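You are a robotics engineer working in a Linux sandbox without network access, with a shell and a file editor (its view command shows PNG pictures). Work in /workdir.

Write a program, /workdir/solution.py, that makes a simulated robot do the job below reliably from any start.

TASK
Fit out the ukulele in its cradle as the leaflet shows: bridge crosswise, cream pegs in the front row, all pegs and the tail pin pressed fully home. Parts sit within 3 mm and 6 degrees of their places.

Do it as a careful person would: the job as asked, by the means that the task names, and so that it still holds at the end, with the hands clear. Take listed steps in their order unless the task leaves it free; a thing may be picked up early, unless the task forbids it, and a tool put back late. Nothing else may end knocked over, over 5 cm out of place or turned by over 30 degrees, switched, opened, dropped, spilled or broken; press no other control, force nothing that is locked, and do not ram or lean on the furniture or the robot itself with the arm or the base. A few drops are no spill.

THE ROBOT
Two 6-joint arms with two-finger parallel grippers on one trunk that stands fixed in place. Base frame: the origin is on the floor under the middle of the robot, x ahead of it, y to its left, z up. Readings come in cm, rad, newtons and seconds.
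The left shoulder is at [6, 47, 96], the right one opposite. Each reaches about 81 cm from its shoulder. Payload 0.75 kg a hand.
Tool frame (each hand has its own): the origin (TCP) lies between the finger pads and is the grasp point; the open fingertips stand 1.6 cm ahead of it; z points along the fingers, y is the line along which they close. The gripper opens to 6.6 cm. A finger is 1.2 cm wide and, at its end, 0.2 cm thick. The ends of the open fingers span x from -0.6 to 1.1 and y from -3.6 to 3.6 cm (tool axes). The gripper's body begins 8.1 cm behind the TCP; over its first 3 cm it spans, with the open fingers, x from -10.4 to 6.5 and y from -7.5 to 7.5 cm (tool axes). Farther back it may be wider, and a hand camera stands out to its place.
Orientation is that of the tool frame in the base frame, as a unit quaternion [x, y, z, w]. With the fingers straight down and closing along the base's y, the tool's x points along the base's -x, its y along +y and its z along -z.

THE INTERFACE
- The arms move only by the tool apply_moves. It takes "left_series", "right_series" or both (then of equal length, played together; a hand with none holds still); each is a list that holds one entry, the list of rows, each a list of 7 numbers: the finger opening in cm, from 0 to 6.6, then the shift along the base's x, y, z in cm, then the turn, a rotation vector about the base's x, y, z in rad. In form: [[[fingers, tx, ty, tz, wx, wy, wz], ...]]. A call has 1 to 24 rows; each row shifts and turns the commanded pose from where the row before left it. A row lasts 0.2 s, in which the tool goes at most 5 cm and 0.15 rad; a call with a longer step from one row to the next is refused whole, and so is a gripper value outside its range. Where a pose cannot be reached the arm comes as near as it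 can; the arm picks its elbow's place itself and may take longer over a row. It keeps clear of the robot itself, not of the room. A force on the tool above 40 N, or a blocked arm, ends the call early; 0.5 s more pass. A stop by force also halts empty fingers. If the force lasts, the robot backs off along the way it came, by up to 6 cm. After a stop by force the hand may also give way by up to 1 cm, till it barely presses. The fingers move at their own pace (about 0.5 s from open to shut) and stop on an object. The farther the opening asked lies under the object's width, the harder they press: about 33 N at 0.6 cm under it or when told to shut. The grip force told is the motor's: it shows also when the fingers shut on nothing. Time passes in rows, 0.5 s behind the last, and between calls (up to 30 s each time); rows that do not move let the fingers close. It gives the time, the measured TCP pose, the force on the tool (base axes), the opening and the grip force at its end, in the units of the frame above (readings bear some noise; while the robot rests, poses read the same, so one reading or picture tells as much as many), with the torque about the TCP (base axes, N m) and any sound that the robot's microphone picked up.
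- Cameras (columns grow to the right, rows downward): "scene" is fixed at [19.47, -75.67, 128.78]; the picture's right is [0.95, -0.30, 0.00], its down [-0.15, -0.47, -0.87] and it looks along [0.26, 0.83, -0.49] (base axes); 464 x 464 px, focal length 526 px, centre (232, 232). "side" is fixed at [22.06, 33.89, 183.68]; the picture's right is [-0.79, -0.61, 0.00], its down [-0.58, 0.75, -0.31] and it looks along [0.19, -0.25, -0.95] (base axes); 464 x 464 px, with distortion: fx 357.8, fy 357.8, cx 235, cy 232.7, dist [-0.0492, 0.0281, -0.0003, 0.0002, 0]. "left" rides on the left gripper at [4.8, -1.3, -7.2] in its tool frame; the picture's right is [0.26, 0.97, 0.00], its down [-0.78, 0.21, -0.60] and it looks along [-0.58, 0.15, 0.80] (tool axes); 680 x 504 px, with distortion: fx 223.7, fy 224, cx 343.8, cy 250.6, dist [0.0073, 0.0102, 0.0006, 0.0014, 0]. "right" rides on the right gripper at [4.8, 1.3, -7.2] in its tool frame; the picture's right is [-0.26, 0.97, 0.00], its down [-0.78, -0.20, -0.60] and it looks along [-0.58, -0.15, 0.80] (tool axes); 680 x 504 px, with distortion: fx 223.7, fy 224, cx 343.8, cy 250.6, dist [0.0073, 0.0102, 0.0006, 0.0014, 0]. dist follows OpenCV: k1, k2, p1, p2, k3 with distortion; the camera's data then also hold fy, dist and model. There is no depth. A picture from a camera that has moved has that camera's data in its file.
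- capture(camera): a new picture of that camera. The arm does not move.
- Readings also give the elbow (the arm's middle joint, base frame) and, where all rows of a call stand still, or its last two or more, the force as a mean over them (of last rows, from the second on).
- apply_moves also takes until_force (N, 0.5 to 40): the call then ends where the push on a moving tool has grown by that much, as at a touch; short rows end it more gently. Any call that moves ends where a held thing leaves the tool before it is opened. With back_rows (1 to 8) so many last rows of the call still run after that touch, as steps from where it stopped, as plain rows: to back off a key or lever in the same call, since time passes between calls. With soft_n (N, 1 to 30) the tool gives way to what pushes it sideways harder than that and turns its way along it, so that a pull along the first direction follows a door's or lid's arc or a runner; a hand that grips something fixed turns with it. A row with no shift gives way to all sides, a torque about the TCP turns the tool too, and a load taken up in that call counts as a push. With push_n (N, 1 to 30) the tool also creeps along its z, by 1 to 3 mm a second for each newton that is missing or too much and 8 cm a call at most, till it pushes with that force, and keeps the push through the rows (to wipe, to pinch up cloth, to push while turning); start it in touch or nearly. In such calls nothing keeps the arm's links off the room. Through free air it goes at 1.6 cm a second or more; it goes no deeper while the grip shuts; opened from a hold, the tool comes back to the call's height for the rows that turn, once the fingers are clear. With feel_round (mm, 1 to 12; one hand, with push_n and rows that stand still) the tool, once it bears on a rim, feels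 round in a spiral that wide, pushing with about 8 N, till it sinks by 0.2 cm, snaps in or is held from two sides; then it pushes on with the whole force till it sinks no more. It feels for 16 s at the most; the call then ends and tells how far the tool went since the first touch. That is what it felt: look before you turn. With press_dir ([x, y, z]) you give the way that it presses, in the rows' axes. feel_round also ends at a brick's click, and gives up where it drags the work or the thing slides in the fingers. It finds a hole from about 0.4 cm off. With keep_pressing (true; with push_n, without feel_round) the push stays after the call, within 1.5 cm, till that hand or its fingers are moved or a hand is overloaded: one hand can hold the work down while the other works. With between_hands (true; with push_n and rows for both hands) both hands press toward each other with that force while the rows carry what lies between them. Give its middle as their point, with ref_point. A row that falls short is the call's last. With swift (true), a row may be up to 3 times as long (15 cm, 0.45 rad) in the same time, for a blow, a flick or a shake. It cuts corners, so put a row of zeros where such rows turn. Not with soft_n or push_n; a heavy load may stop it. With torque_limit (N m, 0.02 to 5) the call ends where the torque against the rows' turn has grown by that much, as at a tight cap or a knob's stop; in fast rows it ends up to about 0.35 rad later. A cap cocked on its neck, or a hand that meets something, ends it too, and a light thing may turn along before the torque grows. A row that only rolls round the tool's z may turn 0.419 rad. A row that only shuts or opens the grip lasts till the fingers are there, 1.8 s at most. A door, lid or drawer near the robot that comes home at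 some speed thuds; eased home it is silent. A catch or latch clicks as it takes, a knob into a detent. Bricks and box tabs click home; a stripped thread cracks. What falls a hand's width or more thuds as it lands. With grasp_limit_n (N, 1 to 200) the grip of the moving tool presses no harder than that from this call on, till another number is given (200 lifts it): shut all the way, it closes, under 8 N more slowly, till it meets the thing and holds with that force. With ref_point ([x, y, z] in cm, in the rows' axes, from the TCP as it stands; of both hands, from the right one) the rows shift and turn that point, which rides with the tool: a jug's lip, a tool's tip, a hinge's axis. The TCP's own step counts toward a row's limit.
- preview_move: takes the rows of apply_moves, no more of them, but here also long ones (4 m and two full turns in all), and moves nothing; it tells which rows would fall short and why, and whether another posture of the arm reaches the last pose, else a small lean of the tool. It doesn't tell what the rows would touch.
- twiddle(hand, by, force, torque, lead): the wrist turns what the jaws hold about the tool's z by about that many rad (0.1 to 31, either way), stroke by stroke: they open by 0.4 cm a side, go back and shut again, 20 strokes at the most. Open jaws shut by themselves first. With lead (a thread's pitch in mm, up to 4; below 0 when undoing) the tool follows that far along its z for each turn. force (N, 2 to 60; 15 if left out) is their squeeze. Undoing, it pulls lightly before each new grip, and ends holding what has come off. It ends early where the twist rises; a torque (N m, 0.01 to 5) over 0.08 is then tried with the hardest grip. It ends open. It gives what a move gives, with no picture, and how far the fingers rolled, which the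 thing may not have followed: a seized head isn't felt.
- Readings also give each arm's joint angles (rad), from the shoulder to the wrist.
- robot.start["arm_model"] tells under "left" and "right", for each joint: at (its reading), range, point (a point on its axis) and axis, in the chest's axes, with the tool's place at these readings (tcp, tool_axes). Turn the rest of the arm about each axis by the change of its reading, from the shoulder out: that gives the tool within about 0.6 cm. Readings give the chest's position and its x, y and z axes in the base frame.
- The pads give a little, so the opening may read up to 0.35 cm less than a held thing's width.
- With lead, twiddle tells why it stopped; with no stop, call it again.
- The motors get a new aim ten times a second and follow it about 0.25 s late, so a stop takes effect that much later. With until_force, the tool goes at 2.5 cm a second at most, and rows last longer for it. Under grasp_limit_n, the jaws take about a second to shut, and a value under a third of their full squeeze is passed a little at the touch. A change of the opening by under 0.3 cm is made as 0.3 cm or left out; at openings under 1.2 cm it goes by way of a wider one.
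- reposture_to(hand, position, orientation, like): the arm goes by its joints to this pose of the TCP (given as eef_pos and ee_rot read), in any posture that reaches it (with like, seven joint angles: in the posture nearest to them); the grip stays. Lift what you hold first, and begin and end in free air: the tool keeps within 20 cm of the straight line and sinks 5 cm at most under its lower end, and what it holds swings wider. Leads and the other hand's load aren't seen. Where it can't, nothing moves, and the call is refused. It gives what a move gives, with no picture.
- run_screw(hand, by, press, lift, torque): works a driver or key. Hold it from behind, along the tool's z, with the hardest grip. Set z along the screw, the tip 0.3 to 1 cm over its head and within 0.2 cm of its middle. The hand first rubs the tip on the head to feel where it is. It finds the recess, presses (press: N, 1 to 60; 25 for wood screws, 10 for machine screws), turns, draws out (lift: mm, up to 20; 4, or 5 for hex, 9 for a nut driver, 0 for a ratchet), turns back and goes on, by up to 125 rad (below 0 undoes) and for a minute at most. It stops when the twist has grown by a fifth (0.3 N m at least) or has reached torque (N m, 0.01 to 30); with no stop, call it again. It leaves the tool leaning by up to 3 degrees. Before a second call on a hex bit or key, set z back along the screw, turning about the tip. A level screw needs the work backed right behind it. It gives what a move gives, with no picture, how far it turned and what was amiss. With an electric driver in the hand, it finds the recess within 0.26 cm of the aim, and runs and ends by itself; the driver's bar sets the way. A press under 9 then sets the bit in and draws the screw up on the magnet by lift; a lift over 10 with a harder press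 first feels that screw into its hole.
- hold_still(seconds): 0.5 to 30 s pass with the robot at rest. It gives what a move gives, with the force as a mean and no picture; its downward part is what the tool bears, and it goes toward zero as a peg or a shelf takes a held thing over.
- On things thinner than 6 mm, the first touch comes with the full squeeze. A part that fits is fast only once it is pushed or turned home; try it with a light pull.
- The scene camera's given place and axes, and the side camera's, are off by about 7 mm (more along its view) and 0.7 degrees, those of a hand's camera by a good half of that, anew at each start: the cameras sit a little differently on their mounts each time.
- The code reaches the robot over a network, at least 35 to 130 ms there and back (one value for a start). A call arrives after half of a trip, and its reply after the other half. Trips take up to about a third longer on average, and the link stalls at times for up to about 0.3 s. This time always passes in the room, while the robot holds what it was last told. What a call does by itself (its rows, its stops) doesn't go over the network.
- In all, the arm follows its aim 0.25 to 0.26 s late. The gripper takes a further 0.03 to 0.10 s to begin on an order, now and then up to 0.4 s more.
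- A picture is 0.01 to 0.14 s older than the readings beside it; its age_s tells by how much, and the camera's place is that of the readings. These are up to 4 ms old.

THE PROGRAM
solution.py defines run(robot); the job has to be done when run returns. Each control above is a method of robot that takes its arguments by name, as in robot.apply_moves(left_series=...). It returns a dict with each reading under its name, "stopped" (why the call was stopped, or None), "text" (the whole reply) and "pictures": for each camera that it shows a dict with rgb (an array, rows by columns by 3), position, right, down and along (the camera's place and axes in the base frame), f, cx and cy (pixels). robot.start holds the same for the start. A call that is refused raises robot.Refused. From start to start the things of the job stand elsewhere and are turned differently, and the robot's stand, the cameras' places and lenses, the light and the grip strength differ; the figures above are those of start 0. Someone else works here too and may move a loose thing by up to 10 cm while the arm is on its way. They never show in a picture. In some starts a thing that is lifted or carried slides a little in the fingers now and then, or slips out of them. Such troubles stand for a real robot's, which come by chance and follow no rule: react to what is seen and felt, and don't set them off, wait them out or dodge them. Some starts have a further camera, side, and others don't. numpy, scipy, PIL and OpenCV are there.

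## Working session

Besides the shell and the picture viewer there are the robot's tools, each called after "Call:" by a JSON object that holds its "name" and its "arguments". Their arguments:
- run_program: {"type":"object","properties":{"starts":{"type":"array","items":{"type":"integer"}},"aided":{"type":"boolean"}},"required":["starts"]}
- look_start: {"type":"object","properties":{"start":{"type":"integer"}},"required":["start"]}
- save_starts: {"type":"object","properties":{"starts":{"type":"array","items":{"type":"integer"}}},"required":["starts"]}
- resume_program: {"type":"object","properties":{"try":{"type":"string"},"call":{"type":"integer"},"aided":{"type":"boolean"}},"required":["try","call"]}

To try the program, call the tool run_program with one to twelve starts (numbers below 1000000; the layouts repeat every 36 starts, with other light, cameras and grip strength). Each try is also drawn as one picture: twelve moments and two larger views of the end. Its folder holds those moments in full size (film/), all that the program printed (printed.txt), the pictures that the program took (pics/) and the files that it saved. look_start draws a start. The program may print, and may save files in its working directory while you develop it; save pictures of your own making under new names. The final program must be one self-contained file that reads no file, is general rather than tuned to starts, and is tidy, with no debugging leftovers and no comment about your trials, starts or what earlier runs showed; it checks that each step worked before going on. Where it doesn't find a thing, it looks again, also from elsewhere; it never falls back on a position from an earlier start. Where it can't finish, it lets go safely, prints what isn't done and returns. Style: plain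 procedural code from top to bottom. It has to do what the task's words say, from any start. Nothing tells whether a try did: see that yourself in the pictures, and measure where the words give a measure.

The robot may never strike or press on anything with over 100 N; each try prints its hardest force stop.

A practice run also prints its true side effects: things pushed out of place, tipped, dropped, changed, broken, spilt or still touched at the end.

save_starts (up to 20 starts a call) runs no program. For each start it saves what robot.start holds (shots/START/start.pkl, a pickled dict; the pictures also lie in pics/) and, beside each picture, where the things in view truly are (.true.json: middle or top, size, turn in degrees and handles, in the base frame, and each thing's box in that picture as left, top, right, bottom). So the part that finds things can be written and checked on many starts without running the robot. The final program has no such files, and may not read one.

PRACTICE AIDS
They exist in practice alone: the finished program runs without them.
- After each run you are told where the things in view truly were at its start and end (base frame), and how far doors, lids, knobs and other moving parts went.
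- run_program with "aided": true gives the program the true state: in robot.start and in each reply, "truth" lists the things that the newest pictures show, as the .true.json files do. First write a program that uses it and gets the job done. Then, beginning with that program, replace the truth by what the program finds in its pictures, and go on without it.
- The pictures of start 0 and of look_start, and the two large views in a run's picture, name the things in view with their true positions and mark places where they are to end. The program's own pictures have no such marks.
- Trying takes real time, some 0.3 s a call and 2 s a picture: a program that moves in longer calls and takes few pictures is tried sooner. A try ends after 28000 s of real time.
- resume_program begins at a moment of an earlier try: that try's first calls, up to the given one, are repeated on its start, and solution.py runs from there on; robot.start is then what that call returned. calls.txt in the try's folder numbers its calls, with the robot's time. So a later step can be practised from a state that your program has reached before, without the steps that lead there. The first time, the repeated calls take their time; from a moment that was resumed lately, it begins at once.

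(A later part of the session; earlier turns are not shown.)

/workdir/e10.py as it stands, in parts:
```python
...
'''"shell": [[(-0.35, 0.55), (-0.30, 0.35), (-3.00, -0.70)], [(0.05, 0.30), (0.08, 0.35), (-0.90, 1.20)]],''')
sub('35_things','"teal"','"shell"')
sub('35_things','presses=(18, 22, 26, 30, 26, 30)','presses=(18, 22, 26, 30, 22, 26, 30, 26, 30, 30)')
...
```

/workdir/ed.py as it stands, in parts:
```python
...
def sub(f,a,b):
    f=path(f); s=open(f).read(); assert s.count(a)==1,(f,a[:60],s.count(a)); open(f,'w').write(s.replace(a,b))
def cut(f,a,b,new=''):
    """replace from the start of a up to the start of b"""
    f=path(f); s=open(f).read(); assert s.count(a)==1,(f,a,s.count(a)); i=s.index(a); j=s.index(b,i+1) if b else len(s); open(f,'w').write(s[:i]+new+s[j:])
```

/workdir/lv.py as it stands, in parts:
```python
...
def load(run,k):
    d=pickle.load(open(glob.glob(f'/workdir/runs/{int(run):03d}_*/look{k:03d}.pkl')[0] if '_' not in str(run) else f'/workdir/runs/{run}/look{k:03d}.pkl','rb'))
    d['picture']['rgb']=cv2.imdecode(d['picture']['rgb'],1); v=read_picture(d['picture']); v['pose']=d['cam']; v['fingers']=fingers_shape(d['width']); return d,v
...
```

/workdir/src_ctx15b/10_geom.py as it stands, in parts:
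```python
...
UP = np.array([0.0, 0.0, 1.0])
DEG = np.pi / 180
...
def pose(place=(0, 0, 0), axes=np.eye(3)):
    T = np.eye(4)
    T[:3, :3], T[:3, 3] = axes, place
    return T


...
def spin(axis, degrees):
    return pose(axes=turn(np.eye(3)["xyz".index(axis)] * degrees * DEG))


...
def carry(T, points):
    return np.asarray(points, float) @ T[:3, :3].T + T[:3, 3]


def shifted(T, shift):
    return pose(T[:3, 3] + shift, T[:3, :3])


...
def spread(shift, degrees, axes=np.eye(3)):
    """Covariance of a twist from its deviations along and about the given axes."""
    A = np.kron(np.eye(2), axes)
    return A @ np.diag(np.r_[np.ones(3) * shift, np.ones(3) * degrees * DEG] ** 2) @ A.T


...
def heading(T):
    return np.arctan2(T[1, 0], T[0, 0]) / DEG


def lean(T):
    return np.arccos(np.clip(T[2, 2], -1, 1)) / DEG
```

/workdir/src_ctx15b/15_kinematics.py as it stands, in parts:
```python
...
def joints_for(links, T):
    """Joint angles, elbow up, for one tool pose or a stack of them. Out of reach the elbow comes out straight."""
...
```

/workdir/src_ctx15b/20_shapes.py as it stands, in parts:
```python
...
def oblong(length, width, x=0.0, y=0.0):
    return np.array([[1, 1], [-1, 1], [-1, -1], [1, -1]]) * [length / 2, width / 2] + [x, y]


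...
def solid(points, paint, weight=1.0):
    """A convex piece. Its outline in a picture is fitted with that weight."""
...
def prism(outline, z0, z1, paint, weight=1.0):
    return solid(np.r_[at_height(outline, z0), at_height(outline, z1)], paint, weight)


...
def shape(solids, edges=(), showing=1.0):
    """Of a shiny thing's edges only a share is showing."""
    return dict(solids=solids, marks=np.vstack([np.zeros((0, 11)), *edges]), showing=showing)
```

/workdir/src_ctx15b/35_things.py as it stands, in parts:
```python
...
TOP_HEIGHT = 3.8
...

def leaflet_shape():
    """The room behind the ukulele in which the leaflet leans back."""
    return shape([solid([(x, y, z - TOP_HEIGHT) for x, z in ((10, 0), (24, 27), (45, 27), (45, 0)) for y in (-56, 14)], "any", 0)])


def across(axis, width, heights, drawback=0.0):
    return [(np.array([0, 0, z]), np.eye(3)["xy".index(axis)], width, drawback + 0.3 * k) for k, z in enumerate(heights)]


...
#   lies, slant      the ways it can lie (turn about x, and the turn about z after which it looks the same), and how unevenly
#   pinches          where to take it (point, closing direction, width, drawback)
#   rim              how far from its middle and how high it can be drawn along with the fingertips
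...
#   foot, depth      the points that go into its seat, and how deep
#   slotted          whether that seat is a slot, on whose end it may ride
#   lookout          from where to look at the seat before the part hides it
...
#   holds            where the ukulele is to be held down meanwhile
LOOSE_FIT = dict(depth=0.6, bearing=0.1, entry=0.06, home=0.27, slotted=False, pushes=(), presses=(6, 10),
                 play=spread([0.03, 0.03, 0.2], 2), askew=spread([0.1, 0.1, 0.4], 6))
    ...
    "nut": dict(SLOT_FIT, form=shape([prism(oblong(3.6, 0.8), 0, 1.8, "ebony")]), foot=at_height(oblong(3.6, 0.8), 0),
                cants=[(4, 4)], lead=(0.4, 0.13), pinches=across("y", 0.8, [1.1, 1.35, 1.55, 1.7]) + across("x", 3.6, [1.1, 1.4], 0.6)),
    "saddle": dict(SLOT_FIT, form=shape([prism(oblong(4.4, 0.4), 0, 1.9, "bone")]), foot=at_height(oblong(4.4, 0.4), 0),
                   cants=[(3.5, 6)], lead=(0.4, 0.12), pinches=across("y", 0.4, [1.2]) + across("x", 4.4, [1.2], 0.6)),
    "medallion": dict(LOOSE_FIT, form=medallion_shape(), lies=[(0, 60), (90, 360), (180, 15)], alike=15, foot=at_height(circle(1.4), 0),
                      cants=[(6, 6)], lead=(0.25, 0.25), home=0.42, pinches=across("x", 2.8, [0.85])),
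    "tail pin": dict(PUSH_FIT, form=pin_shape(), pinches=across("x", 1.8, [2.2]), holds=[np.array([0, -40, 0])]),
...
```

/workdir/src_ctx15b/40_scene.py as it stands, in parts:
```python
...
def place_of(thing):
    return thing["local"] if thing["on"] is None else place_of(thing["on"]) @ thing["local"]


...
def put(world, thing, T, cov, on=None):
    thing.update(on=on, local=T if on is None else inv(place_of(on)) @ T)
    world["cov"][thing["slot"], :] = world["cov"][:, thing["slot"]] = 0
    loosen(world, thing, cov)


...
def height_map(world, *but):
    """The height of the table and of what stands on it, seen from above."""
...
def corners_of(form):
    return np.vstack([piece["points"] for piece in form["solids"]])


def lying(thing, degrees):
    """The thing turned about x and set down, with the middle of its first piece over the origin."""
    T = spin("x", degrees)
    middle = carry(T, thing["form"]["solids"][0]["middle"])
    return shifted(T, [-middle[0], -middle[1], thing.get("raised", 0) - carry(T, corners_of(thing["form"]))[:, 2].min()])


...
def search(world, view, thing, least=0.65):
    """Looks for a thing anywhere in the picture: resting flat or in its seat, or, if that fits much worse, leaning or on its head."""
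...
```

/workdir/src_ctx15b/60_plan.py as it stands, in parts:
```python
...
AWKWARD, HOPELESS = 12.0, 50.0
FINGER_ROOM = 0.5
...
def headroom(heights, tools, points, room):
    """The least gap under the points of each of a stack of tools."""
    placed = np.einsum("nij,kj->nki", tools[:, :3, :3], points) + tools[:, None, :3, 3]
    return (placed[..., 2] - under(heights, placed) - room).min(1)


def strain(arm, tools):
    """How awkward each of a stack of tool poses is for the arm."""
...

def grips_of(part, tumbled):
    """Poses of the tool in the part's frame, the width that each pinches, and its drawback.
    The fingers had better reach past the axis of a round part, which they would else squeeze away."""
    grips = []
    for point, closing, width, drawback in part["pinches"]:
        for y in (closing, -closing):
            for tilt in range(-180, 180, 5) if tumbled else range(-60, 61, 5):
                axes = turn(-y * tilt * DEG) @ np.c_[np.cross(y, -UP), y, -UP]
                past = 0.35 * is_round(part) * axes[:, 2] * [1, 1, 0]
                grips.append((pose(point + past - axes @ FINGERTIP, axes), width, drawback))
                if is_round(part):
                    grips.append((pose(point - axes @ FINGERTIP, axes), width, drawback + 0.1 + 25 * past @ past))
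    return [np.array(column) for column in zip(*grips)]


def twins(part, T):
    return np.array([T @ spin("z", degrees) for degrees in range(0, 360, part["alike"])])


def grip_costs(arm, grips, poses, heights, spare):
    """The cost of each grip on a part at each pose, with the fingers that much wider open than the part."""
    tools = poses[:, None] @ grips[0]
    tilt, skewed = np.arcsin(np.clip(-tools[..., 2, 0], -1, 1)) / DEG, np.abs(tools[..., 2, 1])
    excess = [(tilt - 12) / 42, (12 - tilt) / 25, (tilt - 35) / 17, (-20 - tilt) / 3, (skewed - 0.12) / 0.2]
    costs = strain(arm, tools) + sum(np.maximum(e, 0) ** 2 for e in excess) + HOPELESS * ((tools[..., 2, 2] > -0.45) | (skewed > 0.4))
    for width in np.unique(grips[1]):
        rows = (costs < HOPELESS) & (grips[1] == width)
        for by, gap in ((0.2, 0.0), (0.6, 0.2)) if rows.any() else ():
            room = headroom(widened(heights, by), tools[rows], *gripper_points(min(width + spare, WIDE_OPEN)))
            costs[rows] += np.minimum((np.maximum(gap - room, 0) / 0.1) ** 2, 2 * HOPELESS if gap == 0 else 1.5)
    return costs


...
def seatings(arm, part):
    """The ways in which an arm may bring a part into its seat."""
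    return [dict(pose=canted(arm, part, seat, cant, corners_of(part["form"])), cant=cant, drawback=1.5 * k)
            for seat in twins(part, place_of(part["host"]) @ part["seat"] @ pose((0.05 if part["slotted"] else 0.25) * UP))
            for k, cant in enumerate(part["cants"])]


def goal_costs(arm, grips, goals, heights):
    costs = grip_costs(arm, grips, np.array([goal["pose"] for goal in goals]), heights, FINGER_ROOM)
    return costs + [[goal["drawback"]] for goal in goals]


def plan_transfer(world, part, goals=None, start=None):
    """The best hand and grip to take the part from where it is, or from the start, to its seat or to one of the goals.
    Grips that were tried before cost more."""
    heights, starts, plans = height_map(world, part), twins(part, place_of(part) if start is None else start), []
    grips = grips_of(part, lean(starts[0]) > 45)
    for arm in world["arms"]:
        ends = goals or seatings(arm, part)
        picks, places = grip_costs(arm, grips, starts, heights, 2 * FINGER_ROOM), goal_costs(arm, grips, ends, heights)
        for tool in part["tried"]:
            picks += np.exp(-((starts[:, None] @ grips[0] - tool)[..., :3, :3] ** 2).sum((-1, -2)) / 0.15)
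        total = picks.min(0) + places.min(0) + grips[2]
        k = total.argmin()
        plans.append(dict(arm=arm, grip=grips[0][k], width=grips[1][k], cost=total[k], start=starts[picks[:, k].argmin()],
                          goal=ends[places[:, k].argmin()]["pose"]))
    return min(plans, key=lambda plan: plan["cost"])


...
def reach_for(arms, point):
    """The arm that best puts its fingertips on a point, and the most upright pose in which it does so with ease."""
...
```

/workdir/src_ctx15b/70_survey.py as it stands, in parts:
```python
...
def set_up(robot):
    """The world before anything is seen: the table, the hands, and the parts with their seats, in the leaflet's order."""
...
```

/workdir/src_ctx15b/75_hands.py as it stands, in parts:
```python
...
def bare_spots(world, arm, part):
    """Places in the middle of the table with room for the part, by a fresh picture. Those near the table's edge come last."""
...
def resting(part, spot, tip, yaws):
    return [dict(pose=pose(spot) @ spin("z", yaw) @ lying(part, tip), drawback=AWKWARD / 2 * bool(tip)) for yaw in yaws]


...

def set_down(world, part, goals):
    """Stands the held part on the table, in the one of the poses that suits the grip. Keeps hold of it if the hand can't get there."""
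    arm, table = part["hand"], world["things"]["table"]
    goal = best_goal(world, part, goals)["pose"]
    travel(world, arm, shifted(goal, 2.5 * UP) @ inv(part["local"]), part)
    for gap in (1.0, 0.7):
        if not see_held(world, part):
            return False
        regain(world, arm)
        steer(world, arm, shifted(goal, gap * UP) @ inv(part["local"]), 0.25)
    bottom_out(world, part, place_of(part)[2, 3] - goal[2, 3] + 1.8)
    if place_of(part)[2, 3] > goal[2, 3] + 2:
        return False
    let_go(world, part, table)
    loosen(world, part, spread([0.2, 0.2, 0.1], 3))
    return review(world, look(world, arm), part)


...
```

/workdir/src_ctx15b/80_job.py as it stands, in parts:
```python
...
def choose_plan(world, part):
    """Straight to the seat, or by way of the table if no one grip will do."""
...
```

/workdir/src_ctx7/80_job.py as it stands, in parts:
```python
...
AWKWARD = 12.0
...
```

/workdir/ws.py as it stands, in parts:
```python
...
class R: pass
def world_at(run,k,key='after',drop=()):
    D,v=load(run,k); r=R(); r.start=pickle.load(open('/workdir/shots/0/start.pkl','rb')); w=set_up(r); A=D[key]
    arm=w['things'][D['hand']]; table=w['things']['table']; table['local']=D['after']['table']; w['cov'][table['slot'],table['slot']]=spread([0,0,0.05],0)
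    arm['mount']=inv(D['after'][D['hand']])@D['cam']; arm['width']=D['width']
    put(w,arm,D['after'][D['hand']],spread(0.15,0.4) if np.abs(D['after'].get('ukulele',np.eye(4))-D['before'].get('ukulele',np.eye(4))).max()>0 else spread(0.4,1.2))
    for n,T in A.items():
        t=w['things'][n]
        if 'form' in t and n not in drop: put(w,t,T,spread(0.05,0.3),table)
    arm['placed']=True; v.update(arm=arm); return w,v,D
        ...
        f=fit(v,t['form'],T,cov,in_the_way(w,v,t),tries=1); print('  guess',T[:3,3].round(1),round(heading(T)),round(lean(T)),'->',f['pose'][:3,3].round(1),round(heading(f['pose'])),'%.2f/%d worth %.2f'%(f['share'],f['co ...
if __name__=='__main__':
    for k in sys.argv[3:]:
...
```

```bash
cd /workdir && for f in $(grep -l "pick .* tilt -[345][0-9]" runs/0[1-4]*/log.txt); do echo "## $f"; grep -v sink $f | grep -B3 -A6 "pick .* tilt -[345][0-9]" | cut -c1-190 | head -24; done | head -90
```

```text
## runs/020_start0/log.txt
40 pick nut False right cost 5.29 w 3.6 tilt 15.0 True
41 find nut True [61.02, -9.43, 78.14] 89.38
43 see_standing True [60.82, -9.52, 78.21] uku 0.96/302 nut 0.73/57 nut 0.73/57
43 pick nut False right cost 13.23 w 3.6 tilt -40.0 True
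45 see_standing True [60.84, -9.5, 78.18] uku 0.90/302 nut 0.73/57 nut 0.73/57
46 see_standing True [60.85, -9.49, 78.17] uku 0.93/350 nut 0.75/59 nut 0.75/59
47 see_held -0.60 -0.42 h +2.28 +3.02 r +62.2 -6.0 -8.7 F [3, 2, -8] w 3.48 [0.23, 0.0, 2.78] uku 0.91/376 nut 0.51/38 nut 0.53/41
47 pick nut True right cost 5.69 w 3.6 tilt -20.0 True
48 see_held -9.40 +3.95 h -1.35 -1.01 r +13.7 -2.4 -0.2 F [2, 0, 5] w 3.48 [0.59, 0.04, 2.94] uku 0.80/241 nut 0.50/37 nut 0.91/70
49 see_held -9.38 +3.34 h -2.75 -2.74 r +0.2 +0.1 -0.5 F [-16, -14, 4] w 3.48 [0.59, 0.04, 2.93] uku 0.75/142 uku 0.74/144 nut 0.86/66
## runs/020_start15/log.txt
37 pick tail pin False right cost 19.31 w 1.8 tilt 52.0 True
39 see_standing True [34.13, -64.29, 74.88] tai 0.66/33 tai 0.64/25 tai 0.64/68
40 see_standing True [34.86, -60.77, 75.7] tai 0.97/39 tai 0.97/38 tai 0.98/37
40 pick tail pin False right cost 6.86 w 1.8 tilt -45.0 True
42 see_standing True [33.96, -64.36, 74.92] tai 0.88/41 tai 0.85/22 tai 0.98/71
42 pick tail pin False right cost 16.34 w 1.8 tilt 27.0 True
43 see_standing True [33.95, -64.37, 74.92] uku 0.00/0 tai 0.78/33 tai 0.78/33
44 see_standing True [34.0, -64.32, 74.92] uku 0.00/0 tai 1.06/57 tai 1.06/57
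45 see_held -71.21 -32.77 h -0.37 +0.22 r -47.2 +61.8 +0.4 F [7, -3, -10] w 1.66 [2.29, -0.01, 2.66] uku 0.00/0 tai 0.79/40 tai 0.95/62
45 pick tail pin True right cost 10.64 w 1.8 tilt 55.14 False
--
84 see_standing True [37.04, -22.86, 74.78] uku 0.92/276 bla 0.86/57 bla 0.86/57
85 see_standing True [37.04, -22.85, 74.77] uku 0.92/143 bla 0.84/48 bla 0.84/48
86 see_held -11.98 +13.18 h -0.77 -0.18 r +78.0 -26.5 -1.6 F [11, 2, -8] w 1.44 [-1.54, -0.01, 3.48] uku 0.77/150 uku 0.82/139 bla 0.82/36
86 pick black peg 1 True right cost 6.97 w 1.6 tilt -45.07 False
87 see_held +0.06 +0.43 h +5.39 +5.45 r +5.9 -1.5 -0.0 F [-16, 1, 2] w 1.44 [-1.22, 0.01, 3.75] uku 0.82/182 bla 0.53/24 bla 0.80/33
88 see_held -0.03 +0.14 h +1.75 +1.76 r +0.4 -0.1 -0.0 F [4, -1, 4] w 1.44 [-1.2, 0.02, 3.77] uku 0.83/218 bla 0.74/31 bla 0.79/34
89 see_held +0.31 +0.06 h +0.70 +0.70 r +0.3 -0.3 +0.0 F [-10, -1, 3] w 1.44 [-1.18, 0.01, 3.79] uku 0.80/228 bla 0.79/33 bla 0.86/37
89 line_up 2 +0.31 +0.06 h +0.70 +0.70 r +0.3 -0.3 +0.0
90 see_held -0.02 +0.21 h -0.08 -0.06 r +1.5 +0.9 -0.0 F [-1, 0, 10] w 1.44 [-1.17, -0.0, 3.78] uku 0.80/240 bla 0.76/32 bla 0.75/33
91 see_held +0.16 +0.13 h +0.65 +0.66 r +0.5 +0.3 -0.0 F [18, 0, -6] w 1.44 [-1.15, -0.02, 3.78] uku 0.79/226 uku 0.78/225 bla 0.93/39
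--
244 see_standing True [31.49, -38.15, 76.56] uku 0.90/143 cre 0.77/51 cre 0.77/51
245 see_standing True [31.48, -38.15, 76.56] uku 0.80/62 cre 0.79/49 cre 0.79/49
## runs/020_start3/log.txt
122 call 456 apply_moves {'left hand out of reach, approached as far as the arm can': "row 4 (row 4: the arm would meet the robot's body; short by 0.8 cm and 0.0 rad)", 'the left wrist leant
122 call 457 apply_moves {'the left wrist leant on something, up to 5 N': ''}
122 see_held -34.48 -9.18 h +3.98 +4.02 r +109.9 +138.8 -4.3 F [3, -20, -10] w 0.61 [0.37, 0.0, 1.45] 
122 pick black peg 1 False left cost 20.38 w 1.6 tilt -37.0 True
122 call 459 apply_moves {'heard': 'thud, thud, thud, thud'}
137 survey 25
147 survey 25
157 survey 26
157 find black peg 1 False
157 fit_part ===== black peg 1 False 159 calls; now 558 t 1334.1 cpu 278.99 wall 1353.56
## runs/020_start5/log.txt
19 see_standing True [41.61, 14.33, 74.42] uku 0.30/81 nut 0.90/66 nut 0.90/66
20 see_standing True [41.63, 14.35, 74.42] uku 0.43/46 nut 0.89/77 nut 0.89/77
21 see_held -14.80 +38.34 h -0.50 +0.37 r +85.9 -31.2 -29.8 F [11, 25, -11] w 3.48 [-0.62, 0.01, 2.69] uku 0.00/0 uku 0.40/48 nut 0.92/61
21 pick nut True right cost 10.25 w 3.6 tilt -40.88 False
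22 see_held +0.25 +2.97 h +6.29 +6.70 r -2.4 +6.0 -1.4 F [-17, -2, 2] w 3.48 [-0.62, -0.0, 2.68] uku 0.84/361 nut 0.74/49 nut 0.73/49
23 see_held +0.13 -0.01 h +1.39 +1.75 r -3.8 +4.8 +0.2 F [0, 0, 5] w 3.48 [-0.64, -0.03, 2.7] uku 0.88/312 nut 0.55/36 nut 0.97/67
24 see_held -0.20 +0.07 h +0.62 +0.98 r -4.0 +5.0 -0.0 F [22, 3, -7] w 3.48 [-0.65, -0.05, 2.71] uku 0.80/311 uku 0.80/308 nut 0.96/66
24 line_up 2 -0.20 +0.07 h +0.62 +0.98 r -4.0 +5.0 -0.0
25 see_held +0.19 +0.35 h -0.08 +0.18 r -3.6 +3.3 +0.2 F [1, -1, 9] w 3.48 [-0.64, -0.06, 2.73] uku 0.77/265 uku 0.77/265 nut 0.91/63
26 see_held -0.30 +0.15 h +0.73 +1.06 r -3.4 +4.5 +0.4 F [19, 5, -9] w 3.48 [-0.63, -0.07, 2.73] uku 0.79/309 uku 0.80/309 nut 0.94/65
--
36 pick medallion 1 False right cost 2.6 w 2.8 tilt 38.95 False
37 find medallion 1 True [41.76, 4.46, 75.42] 180.0
39 see_standing True [41.58, 4.46, 74.02] med 0.41/39 med 0.45/40 med 0.80/141
39 pick medallion 1 False right cost 23.8 w 2.8 tilt -40.0 True
40 see_standing True [41.59, 4.46, 74.02] uku 0.53/164 med 0.78/136 med 0.78/136
41 see_standing True [41.65, 4.48, 74.02] med 0.20/21 med 0.32/26 med 0.61/103
42 see_held -9.94 +15.47 h -0.75 -0.73 r -0.3 -0.2 -0.0 F [15, 15, -10] w 2.64 [0.95, 0.0, 2.06] med 0.42/42 med 0.44/36 med 0.55/26
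42 pick medallion 1 True right cost 2.43 w 2.8 tilt 38.95 False
43 see_held -0.22 -0.48 h +4.85 +5.20 r +1.1 +7.1 +0.1 F [-10, -6, 4] w 2.64 [0.95, 0.0, 2.06] med 0.33/63 med 0.29/59 med 0.33/53
44 see_held -0.10 +0.23 h +1.37 +1.67 r +0.3 +6.0 +0.0 F [3, 3, 4] w 2.64 [0.95, 0.0, 2.06] med 0.20/54 med 0.17/53 med 0.18/16
--
94 see_standing True [52.37, -40.22, 74.54] bla 0.27/21 bla 0.24/24 bla 0.69/48
95 see_standing True [52.38, -40.23, 74.52] uku 0.42/64 bla 0.71/39 bla 0.71/39
```

```bash
cd /workdir && grep -v sink runs/020_start5/log.txt | awk '$1>=26 && $1<=34' | cut -c1-150; grep -v sink runs/020_start15/log.txt | awk '$1>=91 && $1<=100' | cut -c1-170;  grep -h "leant\|meet the robot" runs/0[2-4]*/log.txt | sed 's/^[0-9]* call [0-9]* //; s/[0-9.]\+/N/g' | cut -c1-150 | sort | uniq -c | sort -rn | head
```

```text
26 see_held -0.30 +0.15 h +0.73 +1.06 r -3.4 +4.5 +0.4 F [19, 5, -9] w 3.48 [-0.63, -0.07, 2.73] uku 0.79/309 uku 0.80/309 nut 0.94/65
26 line_up 3 -0.30 +0.15 h +0.73 +1.06 r -3.4 +4.5 +0.4
27 see_held +0.03 +0.13 h -0.44 -0.20 r -2.9 +3.1 -0.7 F [-6, -7, 9] w 3.48 [-0.58, -0.07, 2.76] uku 0.75/251 uku 0.74/249 nut 0.95/35
27 enter ----- nut True 36
27 push_in 5 +0.00 +0.06 h -0.67 -0.45 r -3.1 +2.8 -0.4
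28 inspect nut True proud 0.16 +0.00 -0.00 h -0.57 -0.44 r -0.0 +1.9 +0.0 uku 0.77/384 uku 0.77/385 nut 0.92/35
29 inspect nut True proud 0.01 -0.00 +0.00 h -0.60 -0.59 r -0.5 +0.0 -0.0 uku 0.89/279 nut 0.88/30
29 fit_part ===== nut True 115 calls; now 132 t 270.6 cpu 63.4 wall 320.27
31 see_standing True [40.13, -50.05, 74.41] cre 0.00/0 cre 0.46/13 tai 0.78/63
32 see_standing True [40.14, -50.06, 74.4] cre 0.00/0 cre 0.00/0 tai 0.84/74
32 DROP tail pin
32 see_held -62.51 -28.15 h -0.85 -0.77 r -4.8 +6.4 +0.0 F [12, -2, -5] w 0.0 [0.67, 0.0, 3.69] 
32 pick tail pin False right cost 0.24 w 1.8 tilt 10.0 True
33 find tail pin True [41.56, -42.08, 76.41] 86.3
34 fit_part ===== tail pin False 20 calls; now 152 t 322.5 cpu 87.26 wall 383.69
91 see_held +0.16 +0.13 h +0.65 +0.66 r +0.5 +0.3 -0.0 F [18, 0, -6] w 1.44 [-1.15, -0.02, 3.78] uku 0.79/226 uku 0.78/225 bla 0.93/39
91 line_up 3 +0.16 +0.13 h +0.65 +0.66 r +0.5 +0.3 -0.0
92 see_held -0.11 +0.24 h -0.07 -0.06 r +0.7 +0.7 -0.0 F [-3, 1, 9] w 1.44 [-1.13, -0.02, 3.78] uku 0.80/235 bla 0.64/27 bla 0.64/28
93 see_held +0.12 +0.05 h +0.61 +0.61 r +0.2 +0.3 +0.0 F [10, 1, -8] w 1.42 [-1.13, -0.03, 3.77] uku 0.83/237 bla 0.79/34 bla 0.79/34
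93 line_up 3 +0.12 +0.05 h +0.61 +0.61 r +0.2 +0.3 +0.0
94 see_held -0.05 +0.14 h -0.05 -0.04 r +0.7 +0.9 -0.0 F [-11, -2, 12] w 1.42 [-1.13, -0.03, 3.77] uku 0.81/236 bla 0.63/27 bla 0.67/30
95 see_held +0.22 +0.19 h +0.74 +0.74 r +0.3 +0.2 -0.0 F [10, 0, -1] w 1.42 [-1.13, -0.03, 3.76] uku 0.81/227 bla 0.77/33 bla 0.73/33
95 line_up 3 +0.22 +0.19 h +0.74 +0.74 r +0.3 +0.2 -0.0
96 see_held +0.07 +0.40 h -0.11 -0.10 r +0.8 +0.6 -0.0 F [-7, 1, 11] w 1.42 [-1.13, -0.03, 3.74] uku 0.77/233 bla 0.66/29 bla 0.77/34
97 see_held -0.09 +0.11 h +0.63 +0.63 r -0.1 +0.4 +0.0 F [10, 1, -6] w 1.42 [-1.13, -0.04, 3.72] uku 0.83/233 bla 0.78/35 bla 0.77/34
97 line_up 3 -0.09 +0.11 h +0.63 +0.63 r -0.1 +0.4 +0.0
98 see_held -0.09 +0.26 h -0.12 -0.11 r +0.3 +1.0 +0.0 F [-10, 1, 10] w 1.44 [-1.13, -0.04, 3.71] uku 0.81/241 bla 0.73/33 bla 0.76/34
99 see_held +0.33 +0.05 h +0.62 +0.62 r +0.1 -0.2 -0.0 F [0, 0, 5] w 1.44 [-1.13, -0.04, 3.7] uku 0.81/232 bla 0.77/34 bla 0.80/33
99 line_up 3 +0.33 +0.05 h +0.62 +0.62 r +0.1 -0.2 -0.0
100 see_held +0.04 +0.11 h -0.14 -0.12 r +0.9 +0.8 -0.0 F [-13, -1, 9] w 1.44 [-1.13, -0.04, 3.69] uku 0.83/245 bla 0.70/31 bla 0.74/35
     28 apply_moves {'right hand out of reach, approached as far as the arm can': "row N (row N: the arm would meet the robot's body; short by N cm and N rad)
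      2 apply_moves {'left hand out of reach, approached as far as the arm can': "row N (row N: the arm would meet the robot's body; short by N cm and N rad)"
      1 apply_moves {'the left wrist leant on something, up to N N': ''}
```

```bash
cd /workdir && cp -r src src_ctx16a && cat ed.py && cat src/10_geom.py && grep -n "tried\|origins\|\"relay\"\|resting(\|twins(" src/*.py dev/*.py | cut -c1-170
```

```text
import os
def path(f):
    return '/workdir/'+f if os.path.exists('/workdir/'+f) else '/workdir/src/'+f+'.py'
def sub(f,a,b):
    f=path(f); s=open(f).read(); assert s.count(a)==1,(f,a[:60],s.count(a)); open(f,'w').write(s.replace(a,b))
def cut(f,a,b,new=''):
    """replace from the start of a up to the start of b"""
    f=path(f); s=open(f).read(); assert s.count(a)==1,(f,a,s.count(a)); i=s.index(a); j=s.index(b,i+1) if b else len(s); open(f,'w').write(s[:i]+new+s[j:])
# ---------------------------------------------------------------- poses (4 x 4 matrices, cm)

UP = np.array([0.0, 0.0, 1.0])
DEG = np.pi / 180


def unit(v):
    v = np.asarray(v, float)
    return v / np.maximum(np.linalg.norm(v, axis=-1, keepdims=True), 1e-12)


def pose(place=(0, 0, 0), axes=np.eye(3)):
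    T = np.eye(4)
    T[:3, :3], T[:3, 3] = axes, place
    return T


def turn(rotvec):
    return Rotation.from_rotvec(np.reshape(rotvec, (-1, 3))).as_matrix().reshape(np.shape(rotvec) + (3,))


def spin(axis, degrees):
    return pose(axes=turn(np.eye(3)["xyz".index(axis)] * degrees * DEG))


def inv(T):
    return pose(-T[:3, :3].T @ T[:3, 3], T[:3, :3].T)


def carry(T, points):
    return np.asarray(points, float) @ T[:3, :3].T + T[:3, 3]


def shifted(T, shift):
    return pose(T[:3, 3] + shift, T[:3, :3])


def twisted(T, twist):
    """T shifted by twist[:3] and turned by twist[3:] about its own origin, in the outer axes."""
    return pose(T[:3, 3] + twist[:3], turn(twist[3:]) @ T[:3, :3])


def twist_to(A, B):
    return np.r_[B[:3, 3] - A[:3, 3], Rotation.from_matrix(B[:3, :3] @ A[:3, :3].T).as_rotvec()]


def apart(A, B):
    """The distance and the angle (degrees) between two poses."""
    twist = twist_to(A, B)
    return np.array([np.linalg.norm(twist[:3]), np.linalg.norm(twist[3:]) / DEG])


def skew(v):
    v = np.asarray(v, float)
    o = np.zeros(v.shape[:-1])
    rows = [[o, -v[..., 2], v[..., 1]], [v[..., 2], o, -v[..., 0]], [-v[..., 1], v[..., 0], o]]
    return np.stack([np.stack(r, -1) for r in rows], -2)


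def spread(shift, degrees, axes=np.eye(3)):
    """Covariance of a twist from its deviations along and about the given axes."""
    A = np.kron(np.eye(2), axes)
    return A @ np.diag(np.r_[np.ones(3) * shift, np.ones(3) * degrees * DEG] ** 2) @ A.T


def lever(cov, arm):
    """The covariance of a twist, taken about a point that lies `arm` from its pivot."""
    A = np.eye(6)
    A[:3, 3:] = -skew(arm)
    return A @ cov @ A.T


def heading(T):
    return np.arctan2(T[1, 0], T[0, 0]) / DEG


def lean(T):
    return np.arccos(np.clip(T[2, 2], -1, 1)) / DEG


src/40_scene.py:220:    tried = [T for T in guesses(world, view, thing, heights, ground)
src/40_scene.py:223:        tried += list(twins(thing, place_of(thing["host"]) @ thing["seat"])[:4])
src/40_scene.py:225:        for T in tried if least < 0.9 else ():
src/60_plan.py:55:def twins(part, T):
src/60_plan.py:93:            for seat in twins(part, place_of(part["host"]) @ part["seat"] @ pose((0.05 if part["slotted"] else 0.25) * UP))
src/60_plan.py:104:    Grips that were tried before cost more."""
src/60_plan.py:105:    heights, starts, plans = height_map(world, part), twins(part, place_of(part) if start is None else start), []
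src/60_plan.py:110:        for tool in part["tried"]:
src/70_survey.py:91:        part = add_thing(world, name, kind=kind, host=host, seat=pose(place), tried=[], **KINDS[kind])
src/75_hands.py:84:    part.update(hand=arm, pinched=plan["width"], origins=[dict(pose=place_of(part), drawback=0)] * (holder is world["things"]["table"]))
src/75_hands.py:373:def resting(part, spot, tip, yaws):
src/75_hands.py:383:                goals = resting(part, spot, tip, range(yaw, 360, period if tip else part["alike"]))
src/75_hands.py:386:                    stood = resting(part, spot, 0, range(0, 360, 15)) if tip else None
src/75_hands.py:413:    if part["origins"]:
src/75_hands.py:414:        set_down(world, part, part["origins"])
src/75_hands.py:417:        goals = [goal for spot in spots for tip, _ in part["lies"][:2] for goal in resting(part, spot, tip, range(0, 360, 45))]
src/80_job.py:49:    part["tried"].append(plan["start"] @ plan["grip"])
src/80_job.py:51:    if picked and "relay" in plan:
src/80_job.py:52:        set_down(world, part, plan["relay"])
dev/hooks.py:71:traced("pick", lambda r, n, p, pl: [p["name"], r, pl["arm"]["name"], "cost", pl["cost"], "w", pl["width"], "tilt", np.arcsin(-(pl["goal"] @ pl["grip"])[2,
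dev/x1.py:11:        plan = plan_transfer(world, part, twins(part, shifted(seat(), 0.2 * UP))); arm = plan["arm"]
dev/x4.py:41:            seats = twins(part, place_of(part["host"]) @ part["seat"] @ pose(0.2 * UP))
```

```bash
cd /workdir && cat > t92.py <<'EOF'
import glob,re,numpy as np
for f in sorted(glob.glob('runs/03[1-9]*/log.txt')+glob.glob('runs/04*/log.txt')):
    seq=[]; last=None
    for l in open(f):
        m=re.search(r'see_held.* w [\d.]+ (\[[^\]]*\])',l)
        if m: last=np.array(eval(m[1]))
        if ' pick ' in l: seq=[]
        if 'line_up' in l: seq.append(last)
        m=re.search(r'enter ----- (.*) (True|False)',l)
        if m and len(seq)>1:
            d=[np.linalg.norm(s-seq[0]) for s in seq[1:]]
            if max(d)>0.3 or m[2]=='False' or len(seq)>4: print(f[5:17],m[1],m[2],np.round(d,1).tolist())
EOF
python3 t92.py
```

```text
031_start100 saddle True [0.1, 0.1, 0.6]
031_start100 medallion 2 True [0.2, 0.3]
031_start104 fretboard False [0.5, 0.9, 1.6, 1.8, 2.0, 2.4, 2.4]
031_start104 nut True [0.1, 0.5]
031_start116 saddle False [0.1, 0.1, 0.1, 0.1, 0.1, 0.1, 0.1, 0.1, 0.1]
036_start203 fretboard False [0.1, 0.4, 1.3]
036_start203 fretboard True [0.3, 0.8, 1.8, 1.9, 1.9, 1.9, 2.0, 2.0]
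036_start204 saddle True [0.1, 0.3, 0.4, 0.5, 0.6]
036_start207 nut True [0.3, 0.2, 0.2, 0.4, 0.5]
036_start211 saddle False [0.1]
037_start229 tail pin True [0.0, 0.0, 0.1, 0.1, 0.2]
038_start219 saddle True [0.4]
038_start219 medallion 1 False [0.0, 0.0, 0.1, 0.1, 0.1, 0.1, 0.1, 0.1, 0.2]
038_start219 black peg 1 True [0.5]
038_start221 saddle True [0.4]
038_start225 saddle True [0.2, 0.4]
039_start256 black peg 4 True [0.0, 0.3]
039_start258 saddle False [5.4]
039_start258 saddle False [0.0, 0.0, 0.0, 0.0, 0.0]
039_start258 saddle False [0.0, 0.0, 0.0, 0.0, 0.0, 0.0, 0.0, 0.0, 0.0]
039_start258 saddle False [0.0, 0.1, 0.1, 0.1, 0.1, 0.1, 0.3, 0.2, 0.3]
039_start261 saddle True [0.0, 0.0, 0.4]
039_start262 nut True [0.2, 0.4, 0.6, 0.9, 1.0]
039_start270 medallion 2 True [0.3, 0.3]
040_start278 black peg 3 True [0.3]
040_start279 nut True [0.3, 0.4, 0.6]
040_start281 nut True [0.2, 0.4]
043_start285 soundboard False [0.0, 0.0, 0.0, 0.0, 0.0, 0.0, 0.0, 0.0, 0.0]
043_start285 soundboard False [0.0, 0.0, 0.0, 0.0, 0.0, 0.0, 0.0, 0.0, 0.0]
043_start285 soundboard False [0.0, 0.0, 0.0, 0.0, 0.0, 0.0, 0.0, 0.0, 0.0]
043_start285 soundboard False [0.0, 0.1, 0.1, 0.1, 0.1, 0.1, 0.2, 0.2, 0.2]
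044_start288 black peg 3 True [0.1, 0.2, 0.4, 0.4, 1.0, 1.2]
044_start290 nut False [0.2, 0.3, 0.5, 0.8, 1.1, 1.2, 1.2, 1.3, 2.0]
```

```bash
cd /workdir && cat > e11.py <<'EOF'
from ed import *
# the cradle
cut('35_things','def leaflet_shape():','def across(','''def fixtures_shape():
    """The room taken up by the bars of the cradle, and by the leaflet, which leans back behind the ukulele."""
    bars = [oblong(19.6, 4), oblong(7.6, 4, 0, -24.5), oblong(11.6, 4, 0, -40.5), oblong(4, 61, 0, -18.3)]
    leaflet = [(x, y, z - TOP_HEIGHT) for x, z in ((10, 0), (24, 27), (45, 27), (45, 0)) for y in (-56, 14)]
    return shape([solid(leaflet, "any", 0)] + [prism(bar, -TOP_HEIGHT, -1.0, "any", 0) for bar in bars])


''')
sub('40_scene','leaflet_shape()','fixtures_shape()')
sub('35_things','''"xy".index(axis)''','''"xyz".index(axis)''')
sub('35_things','''                cants=[(4, 4)], lead=(0.4, 0.13), pinches=across("y", 0.8, [1.1, 1.35, 1.55, 1.7]) + across("x", 3.6, [1.1, 1.4], 0.6)),''',
'''                cants=[(4, 4)], lead=(0.4, 0.13), rights=12,
                pinches=across("y", 0.8, [1.1, 1.35, 1.55]) + across("y", 0.8, [1.7], 2.0) + across("x", 3.6, [1.1, 1.4], 0.6)
                + across("z", 1.8, [0.9], 1.0)),''')
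sub('35_things','''lead=(0.4, 0.12), pinches=across("y", 0.4, [1.2]) + across("x", 4.4, [1.2], 0.6)),''','''lead=(0.4, 0.12), rights=4,
                   pinches=across("y", 0.4, [1.2]) + across("x", 4.4, [1.2], 0.6) + across("z", 1.9, [0.95], 1.0)),''')
sub('35_things','''home=0.42, pinches=across("x", 2.8, [0.85])),''','''home=0.42, rights=30, pinches=across("x", 2.8, [0.85])),''')
sub('35_things','''#   pinches          where''','''#   rights           from a lean of how many degrees it safely falls back on its foot
#   pinches          where''')
sub('35_things','''#   slotted          whether that seat is a slot, on whose end it may ride''','''#   slotted          whether it is a plain block and that seat a slot, on whose end it may ride''')
sub('35_things','''slotted=False, pushes=(), presses=(6, 10),''','''slotted=False, rights=0, pushes=(), presses=(6, 10),''')

sub('60_plan','''    for point, closing, width, drawback in part["pinches"]:
        for y in (closing, -closing):''','''    for point, closing, width, drawback in part["pinches"]:
        down = np.eye(3)[0] if closing[2] else -UP
        for y in (closing, -closing):''')
sub('60_plan','np.c_[np.cross(y, -UP), y, -UP]','np.c_[np.cross(y, down), y, down]')
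sub('60_plan','''def grip_costs(''','''def aliases(part, T):
    """The poses that can't be told from this one: its twins, and for a plain block those of its other way up."""
    overturned = T @ pose(corners_of(part["form"])[:, 2].max() * UP) @ spin("x", 180)
    return np.concatenate([twins(part, way) for way in (T, overturned)[:1 + part["slotted"]]])


def grip_costs(''')
sub('60_plan','''(-20 - tilt) / 3, (skewed - 0.12) / 0.2]
    costs = strain(arm, tools) + sum(np.maximum(e, 0) ** 2 for e in excess) + HOPELESS * ((tools[..., 2, 2] > -0.45) | (skewed > 0.4))
''','''(-27 - tilt) / 3, (skewed - 0.12) / 0.2]
    costs = sum(np.maximum(e, 0) ** 2 for e in excess) + 4 * HOPELESS * ((tools[..., 2, 2] > -0.45) | (skewed > 0.4))
    rows = costs < 4 * HOPELESS
    costs[rows] += strain(arm, tools[rows]) if rows.any() else 0
''')
sub('60_plan','''def plan_transfer(world, part, goals=None, start=None):
    """The best hand and grip to take the part from where it is, or from the start, to its seat or to one of the goals.
    Grips that were tried before cost more."""
    heights, starts, plans = height_map(world, part), twins(part, place_of(part) if start is None else start), []
    grips = grips_of(part, lean(starts[0]) > 45)
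''','''def plan_transfer(world, part, goals=None):
    """The best hand and grip to take the part to its seat, or to one of the goals. Grips like those tried before cost more."""
    heights, starts, plans = height_map(world, part), aliases(part, place_of(part)), []
    grips = grips_of(part, tumbled(place_of(part)))
''')
sub('60_plan','''        for tool in part["tried"]:
            picks += np.exp(-((starts[:, None] @ grips[0] - tool)[..., :3, :3] ** 2).sum((-1, -2)) / 0.15)
''','''        for tool, setback in part["tried"]:
            picks += setback * np.exp(-((starts[:, None] @ grips[0] - tool)[..., :3, :3] ** 2).sum((-1, -2)) / 0.15)
''')
sub('60_plan','def grips_of(part, tumbled):','def grips_of(part, all_round):')
sub('60_plan','range(-180, 180, 5) if tumbled else','range(-180, 180, 5) if all_round else')
sub('10_geom','''    return np.arccos(np.clip(T[2, 2], -1, 1)) / DEG
''','''    return np.arccos(np.clip(T[2, 2], -1, 1)) / DEG


def tumbled(T):
    return lean(T) > 45
''')

cut('75_hands','def resting(','def set_down(','''def rests_on(part, spots, ways):
    """The poses in which a part can rest on the spots, in the first so many ways that it can lie."""
    return [pose(spot) @ spin("z", yaw) @ lying(part, tip)
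            for spot in spots for tip, period in part["lies"][:ways] for yaw in range(0, period, 15)]


def releases(part, rest, drawback=0.0, leaning=False):
    """The goals at which a part may be let go so as to come to rest in that pose: as it is to rest, or leaning a little."""
    leans = {0, part["rights"], -part["rights"]} if leaning and not tumbled(rest) else {0}
    corners, goals = corners_of(part["form"]), []
    for T in aliases(part, rest):
        for degrees in leans:
            leant = T @ spin("x", degrees)
            goals.append(dict(pose=shifted(leant, (carry(T, corners)[:, 2].min() - carry(leant, corners)[:, 2].min()) * UP),
                              rest=T, drawback=drawback + 2 * bool(degrees) + AWKWARD / 2 * tumbled(rest)))
    return goals


def plan_relay(world, part):
    """The best plan to set the part down on the table. Each way of resting there is charged with what the rest of the way costs:
    straight to the seat, or, for a tumbled part, by way of standing it up."""
    upended, heights = tumbled(place_of(part)), height_map(world, part)
    rests = rests_on(part, bare_spots(world, reach_for(world["arms"], place_of(part)[:3, 3])[0], part), 1 + upended)
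    grips, arms = grips_of(part, upended), world["arms"]
    takes = np.array([[grip_costs(arm, grips, aliases(part, T), heights, 2 * FINGER_ROOM).min(0) + grips[2] for arm in arms] for T in rests])
    ends = np.array([goal_costs(arm, grips, seatings(arm, part), heights).min(0) for arm in arms])
    onward = (takes + ends).min((1, 2))
    if upended:
        stood = [goal for T, cost in zip(rests, onward) if not tumbled(T) and cost < AWKWARD for goal in releases(part, T, cost, True)]
        ends = np.array([goal_costs(arm, grips, stood, heights).min(0) for arm in arms]) if stood else ends
        onward = np.minimum(onward, (takes + ends).min((1, 2)))
    goals = [goal for T, cost in zip(rests, onward) if cost < onward.min() + 2 * AWKWARD for goal in releases(part, T, cost, upended)]
    return dict(plan_transfer(world, part, goals), relay=goals)


''')
EOF
python3 e11.py && cat > t88.py <<'EOF'
"""t88.py RUN LOOK NAME : replays the choice of plan, with spots from that look"""
from lv import *
import ws,eng
G=eng.__dict__
exec(compile(open('/workdir/src/80_job.py').read(),'80','exec'),G); globals().update({k:v for k,v in G.items() if k[0]!='_'})
def world_of(run,k):
    D,v=load(run,k); r=ws.R(); r.start=pickle.load(open('/workdir/shots/0/start.pkl','rb')); w=set_up(r); A={**D['before'],**D['after']}
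    table=w['things']['table']; table['local']=A['table']
    for n,T in A.items():
        t=w['things'][n]
        if 'form' in t: put(w,t,T,spread(0.05,0.3),table)
    G.update(call_up=lambda *a:0,travel=lambda *a:0,look=lambda *a:v)
    return w
def tell(plan):
    if 'arm' not in plan: return 'none'
    a,b=plan['start']@plan['grip'],plan['goal']@plan['grip']
    tl=lambda T:np.arcsin(-T[2,0])/DEG
    return '%s cost %.1f w %.1f tilt %.0f -> %.0f goal %s lean %.0f yaw %.0f q %s %s'%(plan['arm']['name'],plan['cost'],plan['width'],tl(a),tl(b),plan['goal'][:3,3].round(0),lean(plan['goal']),heading(plan['goal']),joints_for(plan['arm']['links'],a).round(1),joints_for(plan['arm']['links'],b).round(1))
def chain(w,p,say=True):
    steps=[]
    for _ in range(5):
        t=time.time(); plan=choose_plan(w,p); steps.append(round(plan['cost'],1))
        if say: print('   ','relay' in plan,tell(plan),'%.0fs'%(time.time()-t))
        if plan['cost']>HOPELESS: return False,steps
        if 'relay' not in plan: return True,steps
        g=[g for g in plan['relay'] if g['pose'] is plan['goal']][0]; put(w,p,g['rest'],spread(0.1,1),w['things']['table'])
    return False,steps
if __name__=='__main__':
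    w=world_of(sys.argv[1],int(sys.argv[2])); p=w['things'][sys.argv[3].replace('_',' ')]
    print(np.array(bare_spots(w,w['arms'][0],p))[:,:2].astype(int).tolist()); print(chain(w,p))
EOF
python3 t88.py 044_start288 41 nut; python3 t88.py 044_start290 67 nut; python3 t88.py 044_start294 26 nut
```

```text
[[50, -2], [50, 8], [54, 2], [50, 14], [54, -6], [46, 20], [40, -8]]
    True left cost 21.2 w 3.6 tilt 25 -> 25 goal [40. -7. 74.] lean 90 yaw 30 q [ 0.8  0.9  1.3  0.   0.5 -0.1] [ 1.   1.   1.   0.   0.7 -0. ] 37s
    True right cost 14.1 w 3.6 tilt -25 -> 53 goal [50. -2. 74.] lean 12 yaw 90 q [ 1.   1.   1.  -0.4  1.4 -0.9] [ 1.   1.   1.2 -1.2  0.8  1.9] 35s
    False right cost 6.3 w 0.8 tilt 40 -> 36 goal [ 62. -10.  77.] lean 6 yaw -0 q [ 0.6  1.   1.1  0.8  0.8 -1.5] [ 0.7  1.1  0.8 -0.6  0.9  1. ] 0s
(True, [np.float64(21.2), np.float64(14.1), np.float64(6.3)])
[[48, 0], [44, -8], [50, -6], [54, 2], [38, -6], [40, 20]]
    True right cost 19.6 w 3.6 tilt 5 -> 5 goal [37. -6. 74.] lean 90 yaw 75 q [ 0.7  0.9  1.1 -0.   1.   0.3] [ 0.9  0.8  1.3 -0.1  1.   1.2] 38s
    True right cost 12.5 w 3.6 tilt -25 -> 53 goal [44. -8. 74.] lean 12 yaw 60 q [ 1.1  0.8  1.4 -0.6  0.9 -1.4] [ 1.1  1.   1.2 -1.   1.2  2.1] 38s
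    False right cost 10.7 w 0.8 tilt 30 -> 26 goal [ 60. -10.  77.] lean 6 yaw -0 q [ 0.7  0.7  1.7  0.5  0.3 -0.8] [ 0.7  1.1  0.6 -0.4  1.1  0.8] 0s
(True, [np.float64(19.6), np.float64(12.5), np.float64(10.7)])
[[44, 2], [44, -4], [40, 6], [42, 12], [44, -10], [46, -16], [48, -22], [38, 16], [36, 10]]
    True right cost 18.3 w 1.8 tilt 30 -> 30 goal [43. -4. 75.] lean 90 yaw -90 q [ 0.8  1.1  0.9 -0.6  1.3  1.9] [ 0.7  0.8  1.4  0.7  0.7 -1.3] 79s
    False right cost 9.9 w 3.6 tilt -30 -> 56 goal [ 56. -24.  78.] lean 6 yaw 179 q [ 1.   0.9  1.4 -0.7  0.7 -1.7] [ 0.1  0.9  1.3  1.1  1.2 -2. ] 0s
(True, [np.float64(18.3), np.float64(9.9)])
```

```bash
cd /workdir && python3 -m cProfile -s tottime t88.py 044_start288 41 nut 2>&1 | grep -A16 "tottime" | cut -c1-140
```

```text
   ncalls  tottime  percall  cumtime  percall filename:lineno(function)
     1681   42.912    0.026   42.912    0.026 {built-in method numpy._core._multiarray_umath.c_einsum}
     1678    4.516    0.003   56.751    0.034 60_plan.py:21(headroom)
     2070    3.483    0.002    7.725    0.004 40_scene.py:100(cells)
    11187    2.283    0.000    2.297    0.000 _methods.py:98(_clip)
     2165    1.503    0.001    1.503    0.001 {method 'round' of 'numpy.ndarray' objects}
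     1414    1.359    0.001    2.212    0.002 15_kinematics.py:44(joints_for)
     1678    1.341    0.001    9.061    0.005 40_scene.py:124(under)
      700    1.012    0.001   62.231    0.089 60_plan.py:66(grip_costs)
     1678    0.647    0.000    0.647    0.000 {dilate}
    23759    0.637    0.000    0.689    0.000 10_geom.py:18(turn)
    21528    0.575    0.000    0.575    0.000 {method 'reduce' of 'numpy.ufunc' objects}
    44180    0.466    0.000    0.466    0.000 {method 'astype' of 'numpy.ndarray' objects}
      704    0.244    0.000    3.145    0.004 60_plan.py:27(strain)
     1678    0.187    0.000    0.507    0.000 60_plan.py:7(gripper_points)
      704    0.182    0.000    0.415    0.001 50_arm.py:34(as_read)
    28526    0.152    0.000    0.227    0.000 function_base.py:26(linspace)
```

```bash
cd /workdir && python3 - <<'EOF'
from ed import *
sub('60_plan','''    placed = np.einsum("nij,kj->nki", tools[:, :3, :3], points) + tools[:, None, :3, 3]
''','''    placed = np.swapaxes(np.tensordot(tools[:, :3, :3], points.T, 1) + tools[:, :3, 3:], 1, 2)
''')
EOF
python3 -m cProfile -s tottime t88.py 044_start294 26 nut 2>&1 | grep -B8 -A12 "tottime" | cut -c1-140; /usr/bin/time -v python3 t88.py 044_start294 26 nut 2>&1 | grep "Maximum res"
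```

```text
[[44, 2], [44, -4], [40, 6], [42, 12], [44, -10], [46, -16], [48, -22], [38, 16], [36, 10]]
    True right cost 18.3 w 1.8 tilt 30 -> 30 goal [43. -4. 75.] lean 90 yaw -90 q [ 0.8  1.1  0.9 -0.6  1.3  1.9] [ 0.7  0.8  1.4  0.7  0.7 
    False right cost 9.9 w 3.6 tilt -30 -> 56 goal [ 56. -24.  78.] lean 6 yaw 179 q [ 1.   0.9  1.4 -0.7  0.7 -1.7] [ 0.1  0.9  1.3  1.1  1
(True, [np.float64(18.3), np.float64(9.9)])
         1899220 function calls (1884359 primitive calls) in 17.105 seconds

   Ordered by: internal time

   ncalls  tottime  percall  cumtime  percall filename:lineno(function)
     1318    3.030    0.002   11.703    0.009 60_plan.py:21(headroom)
     1318    2.208    0.002    6.767    0.005 40_scene.py:124(under)
     1318    1.535    0.001    1.570    0.001 numeric.py:1002(tensordot)
     1542    1.475    0.001    4.563    0.003 40_scene.py:100(cells)
     8180    1.400    0.000    1.408    0.000 _methods.py:98(_clip)
     1619    1.160    0.001    1.160    0.001 {method 'round' of 'numpy.ndarray' objects}
      904    1.113    0.001    1.786    0.002 15_kinematics.py:44(joints_for)
      448    0.850    0.002   16.046    0.036 60_plan.py:66(grip_costs)
    15522    0.576    0.000    0.576    0.000 {method 'reduce' of 'numpy.ufunc' objects}
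    32528    0.551    0.000    0.551    0.000 {method 'astype' of 'numpy.ndarray' objects}
    16206    0.506    0.000    0.540    0.000 10_geom.py:18(turn)
     1318    0.490    0.000    0.490    0.000 {dilate}
```

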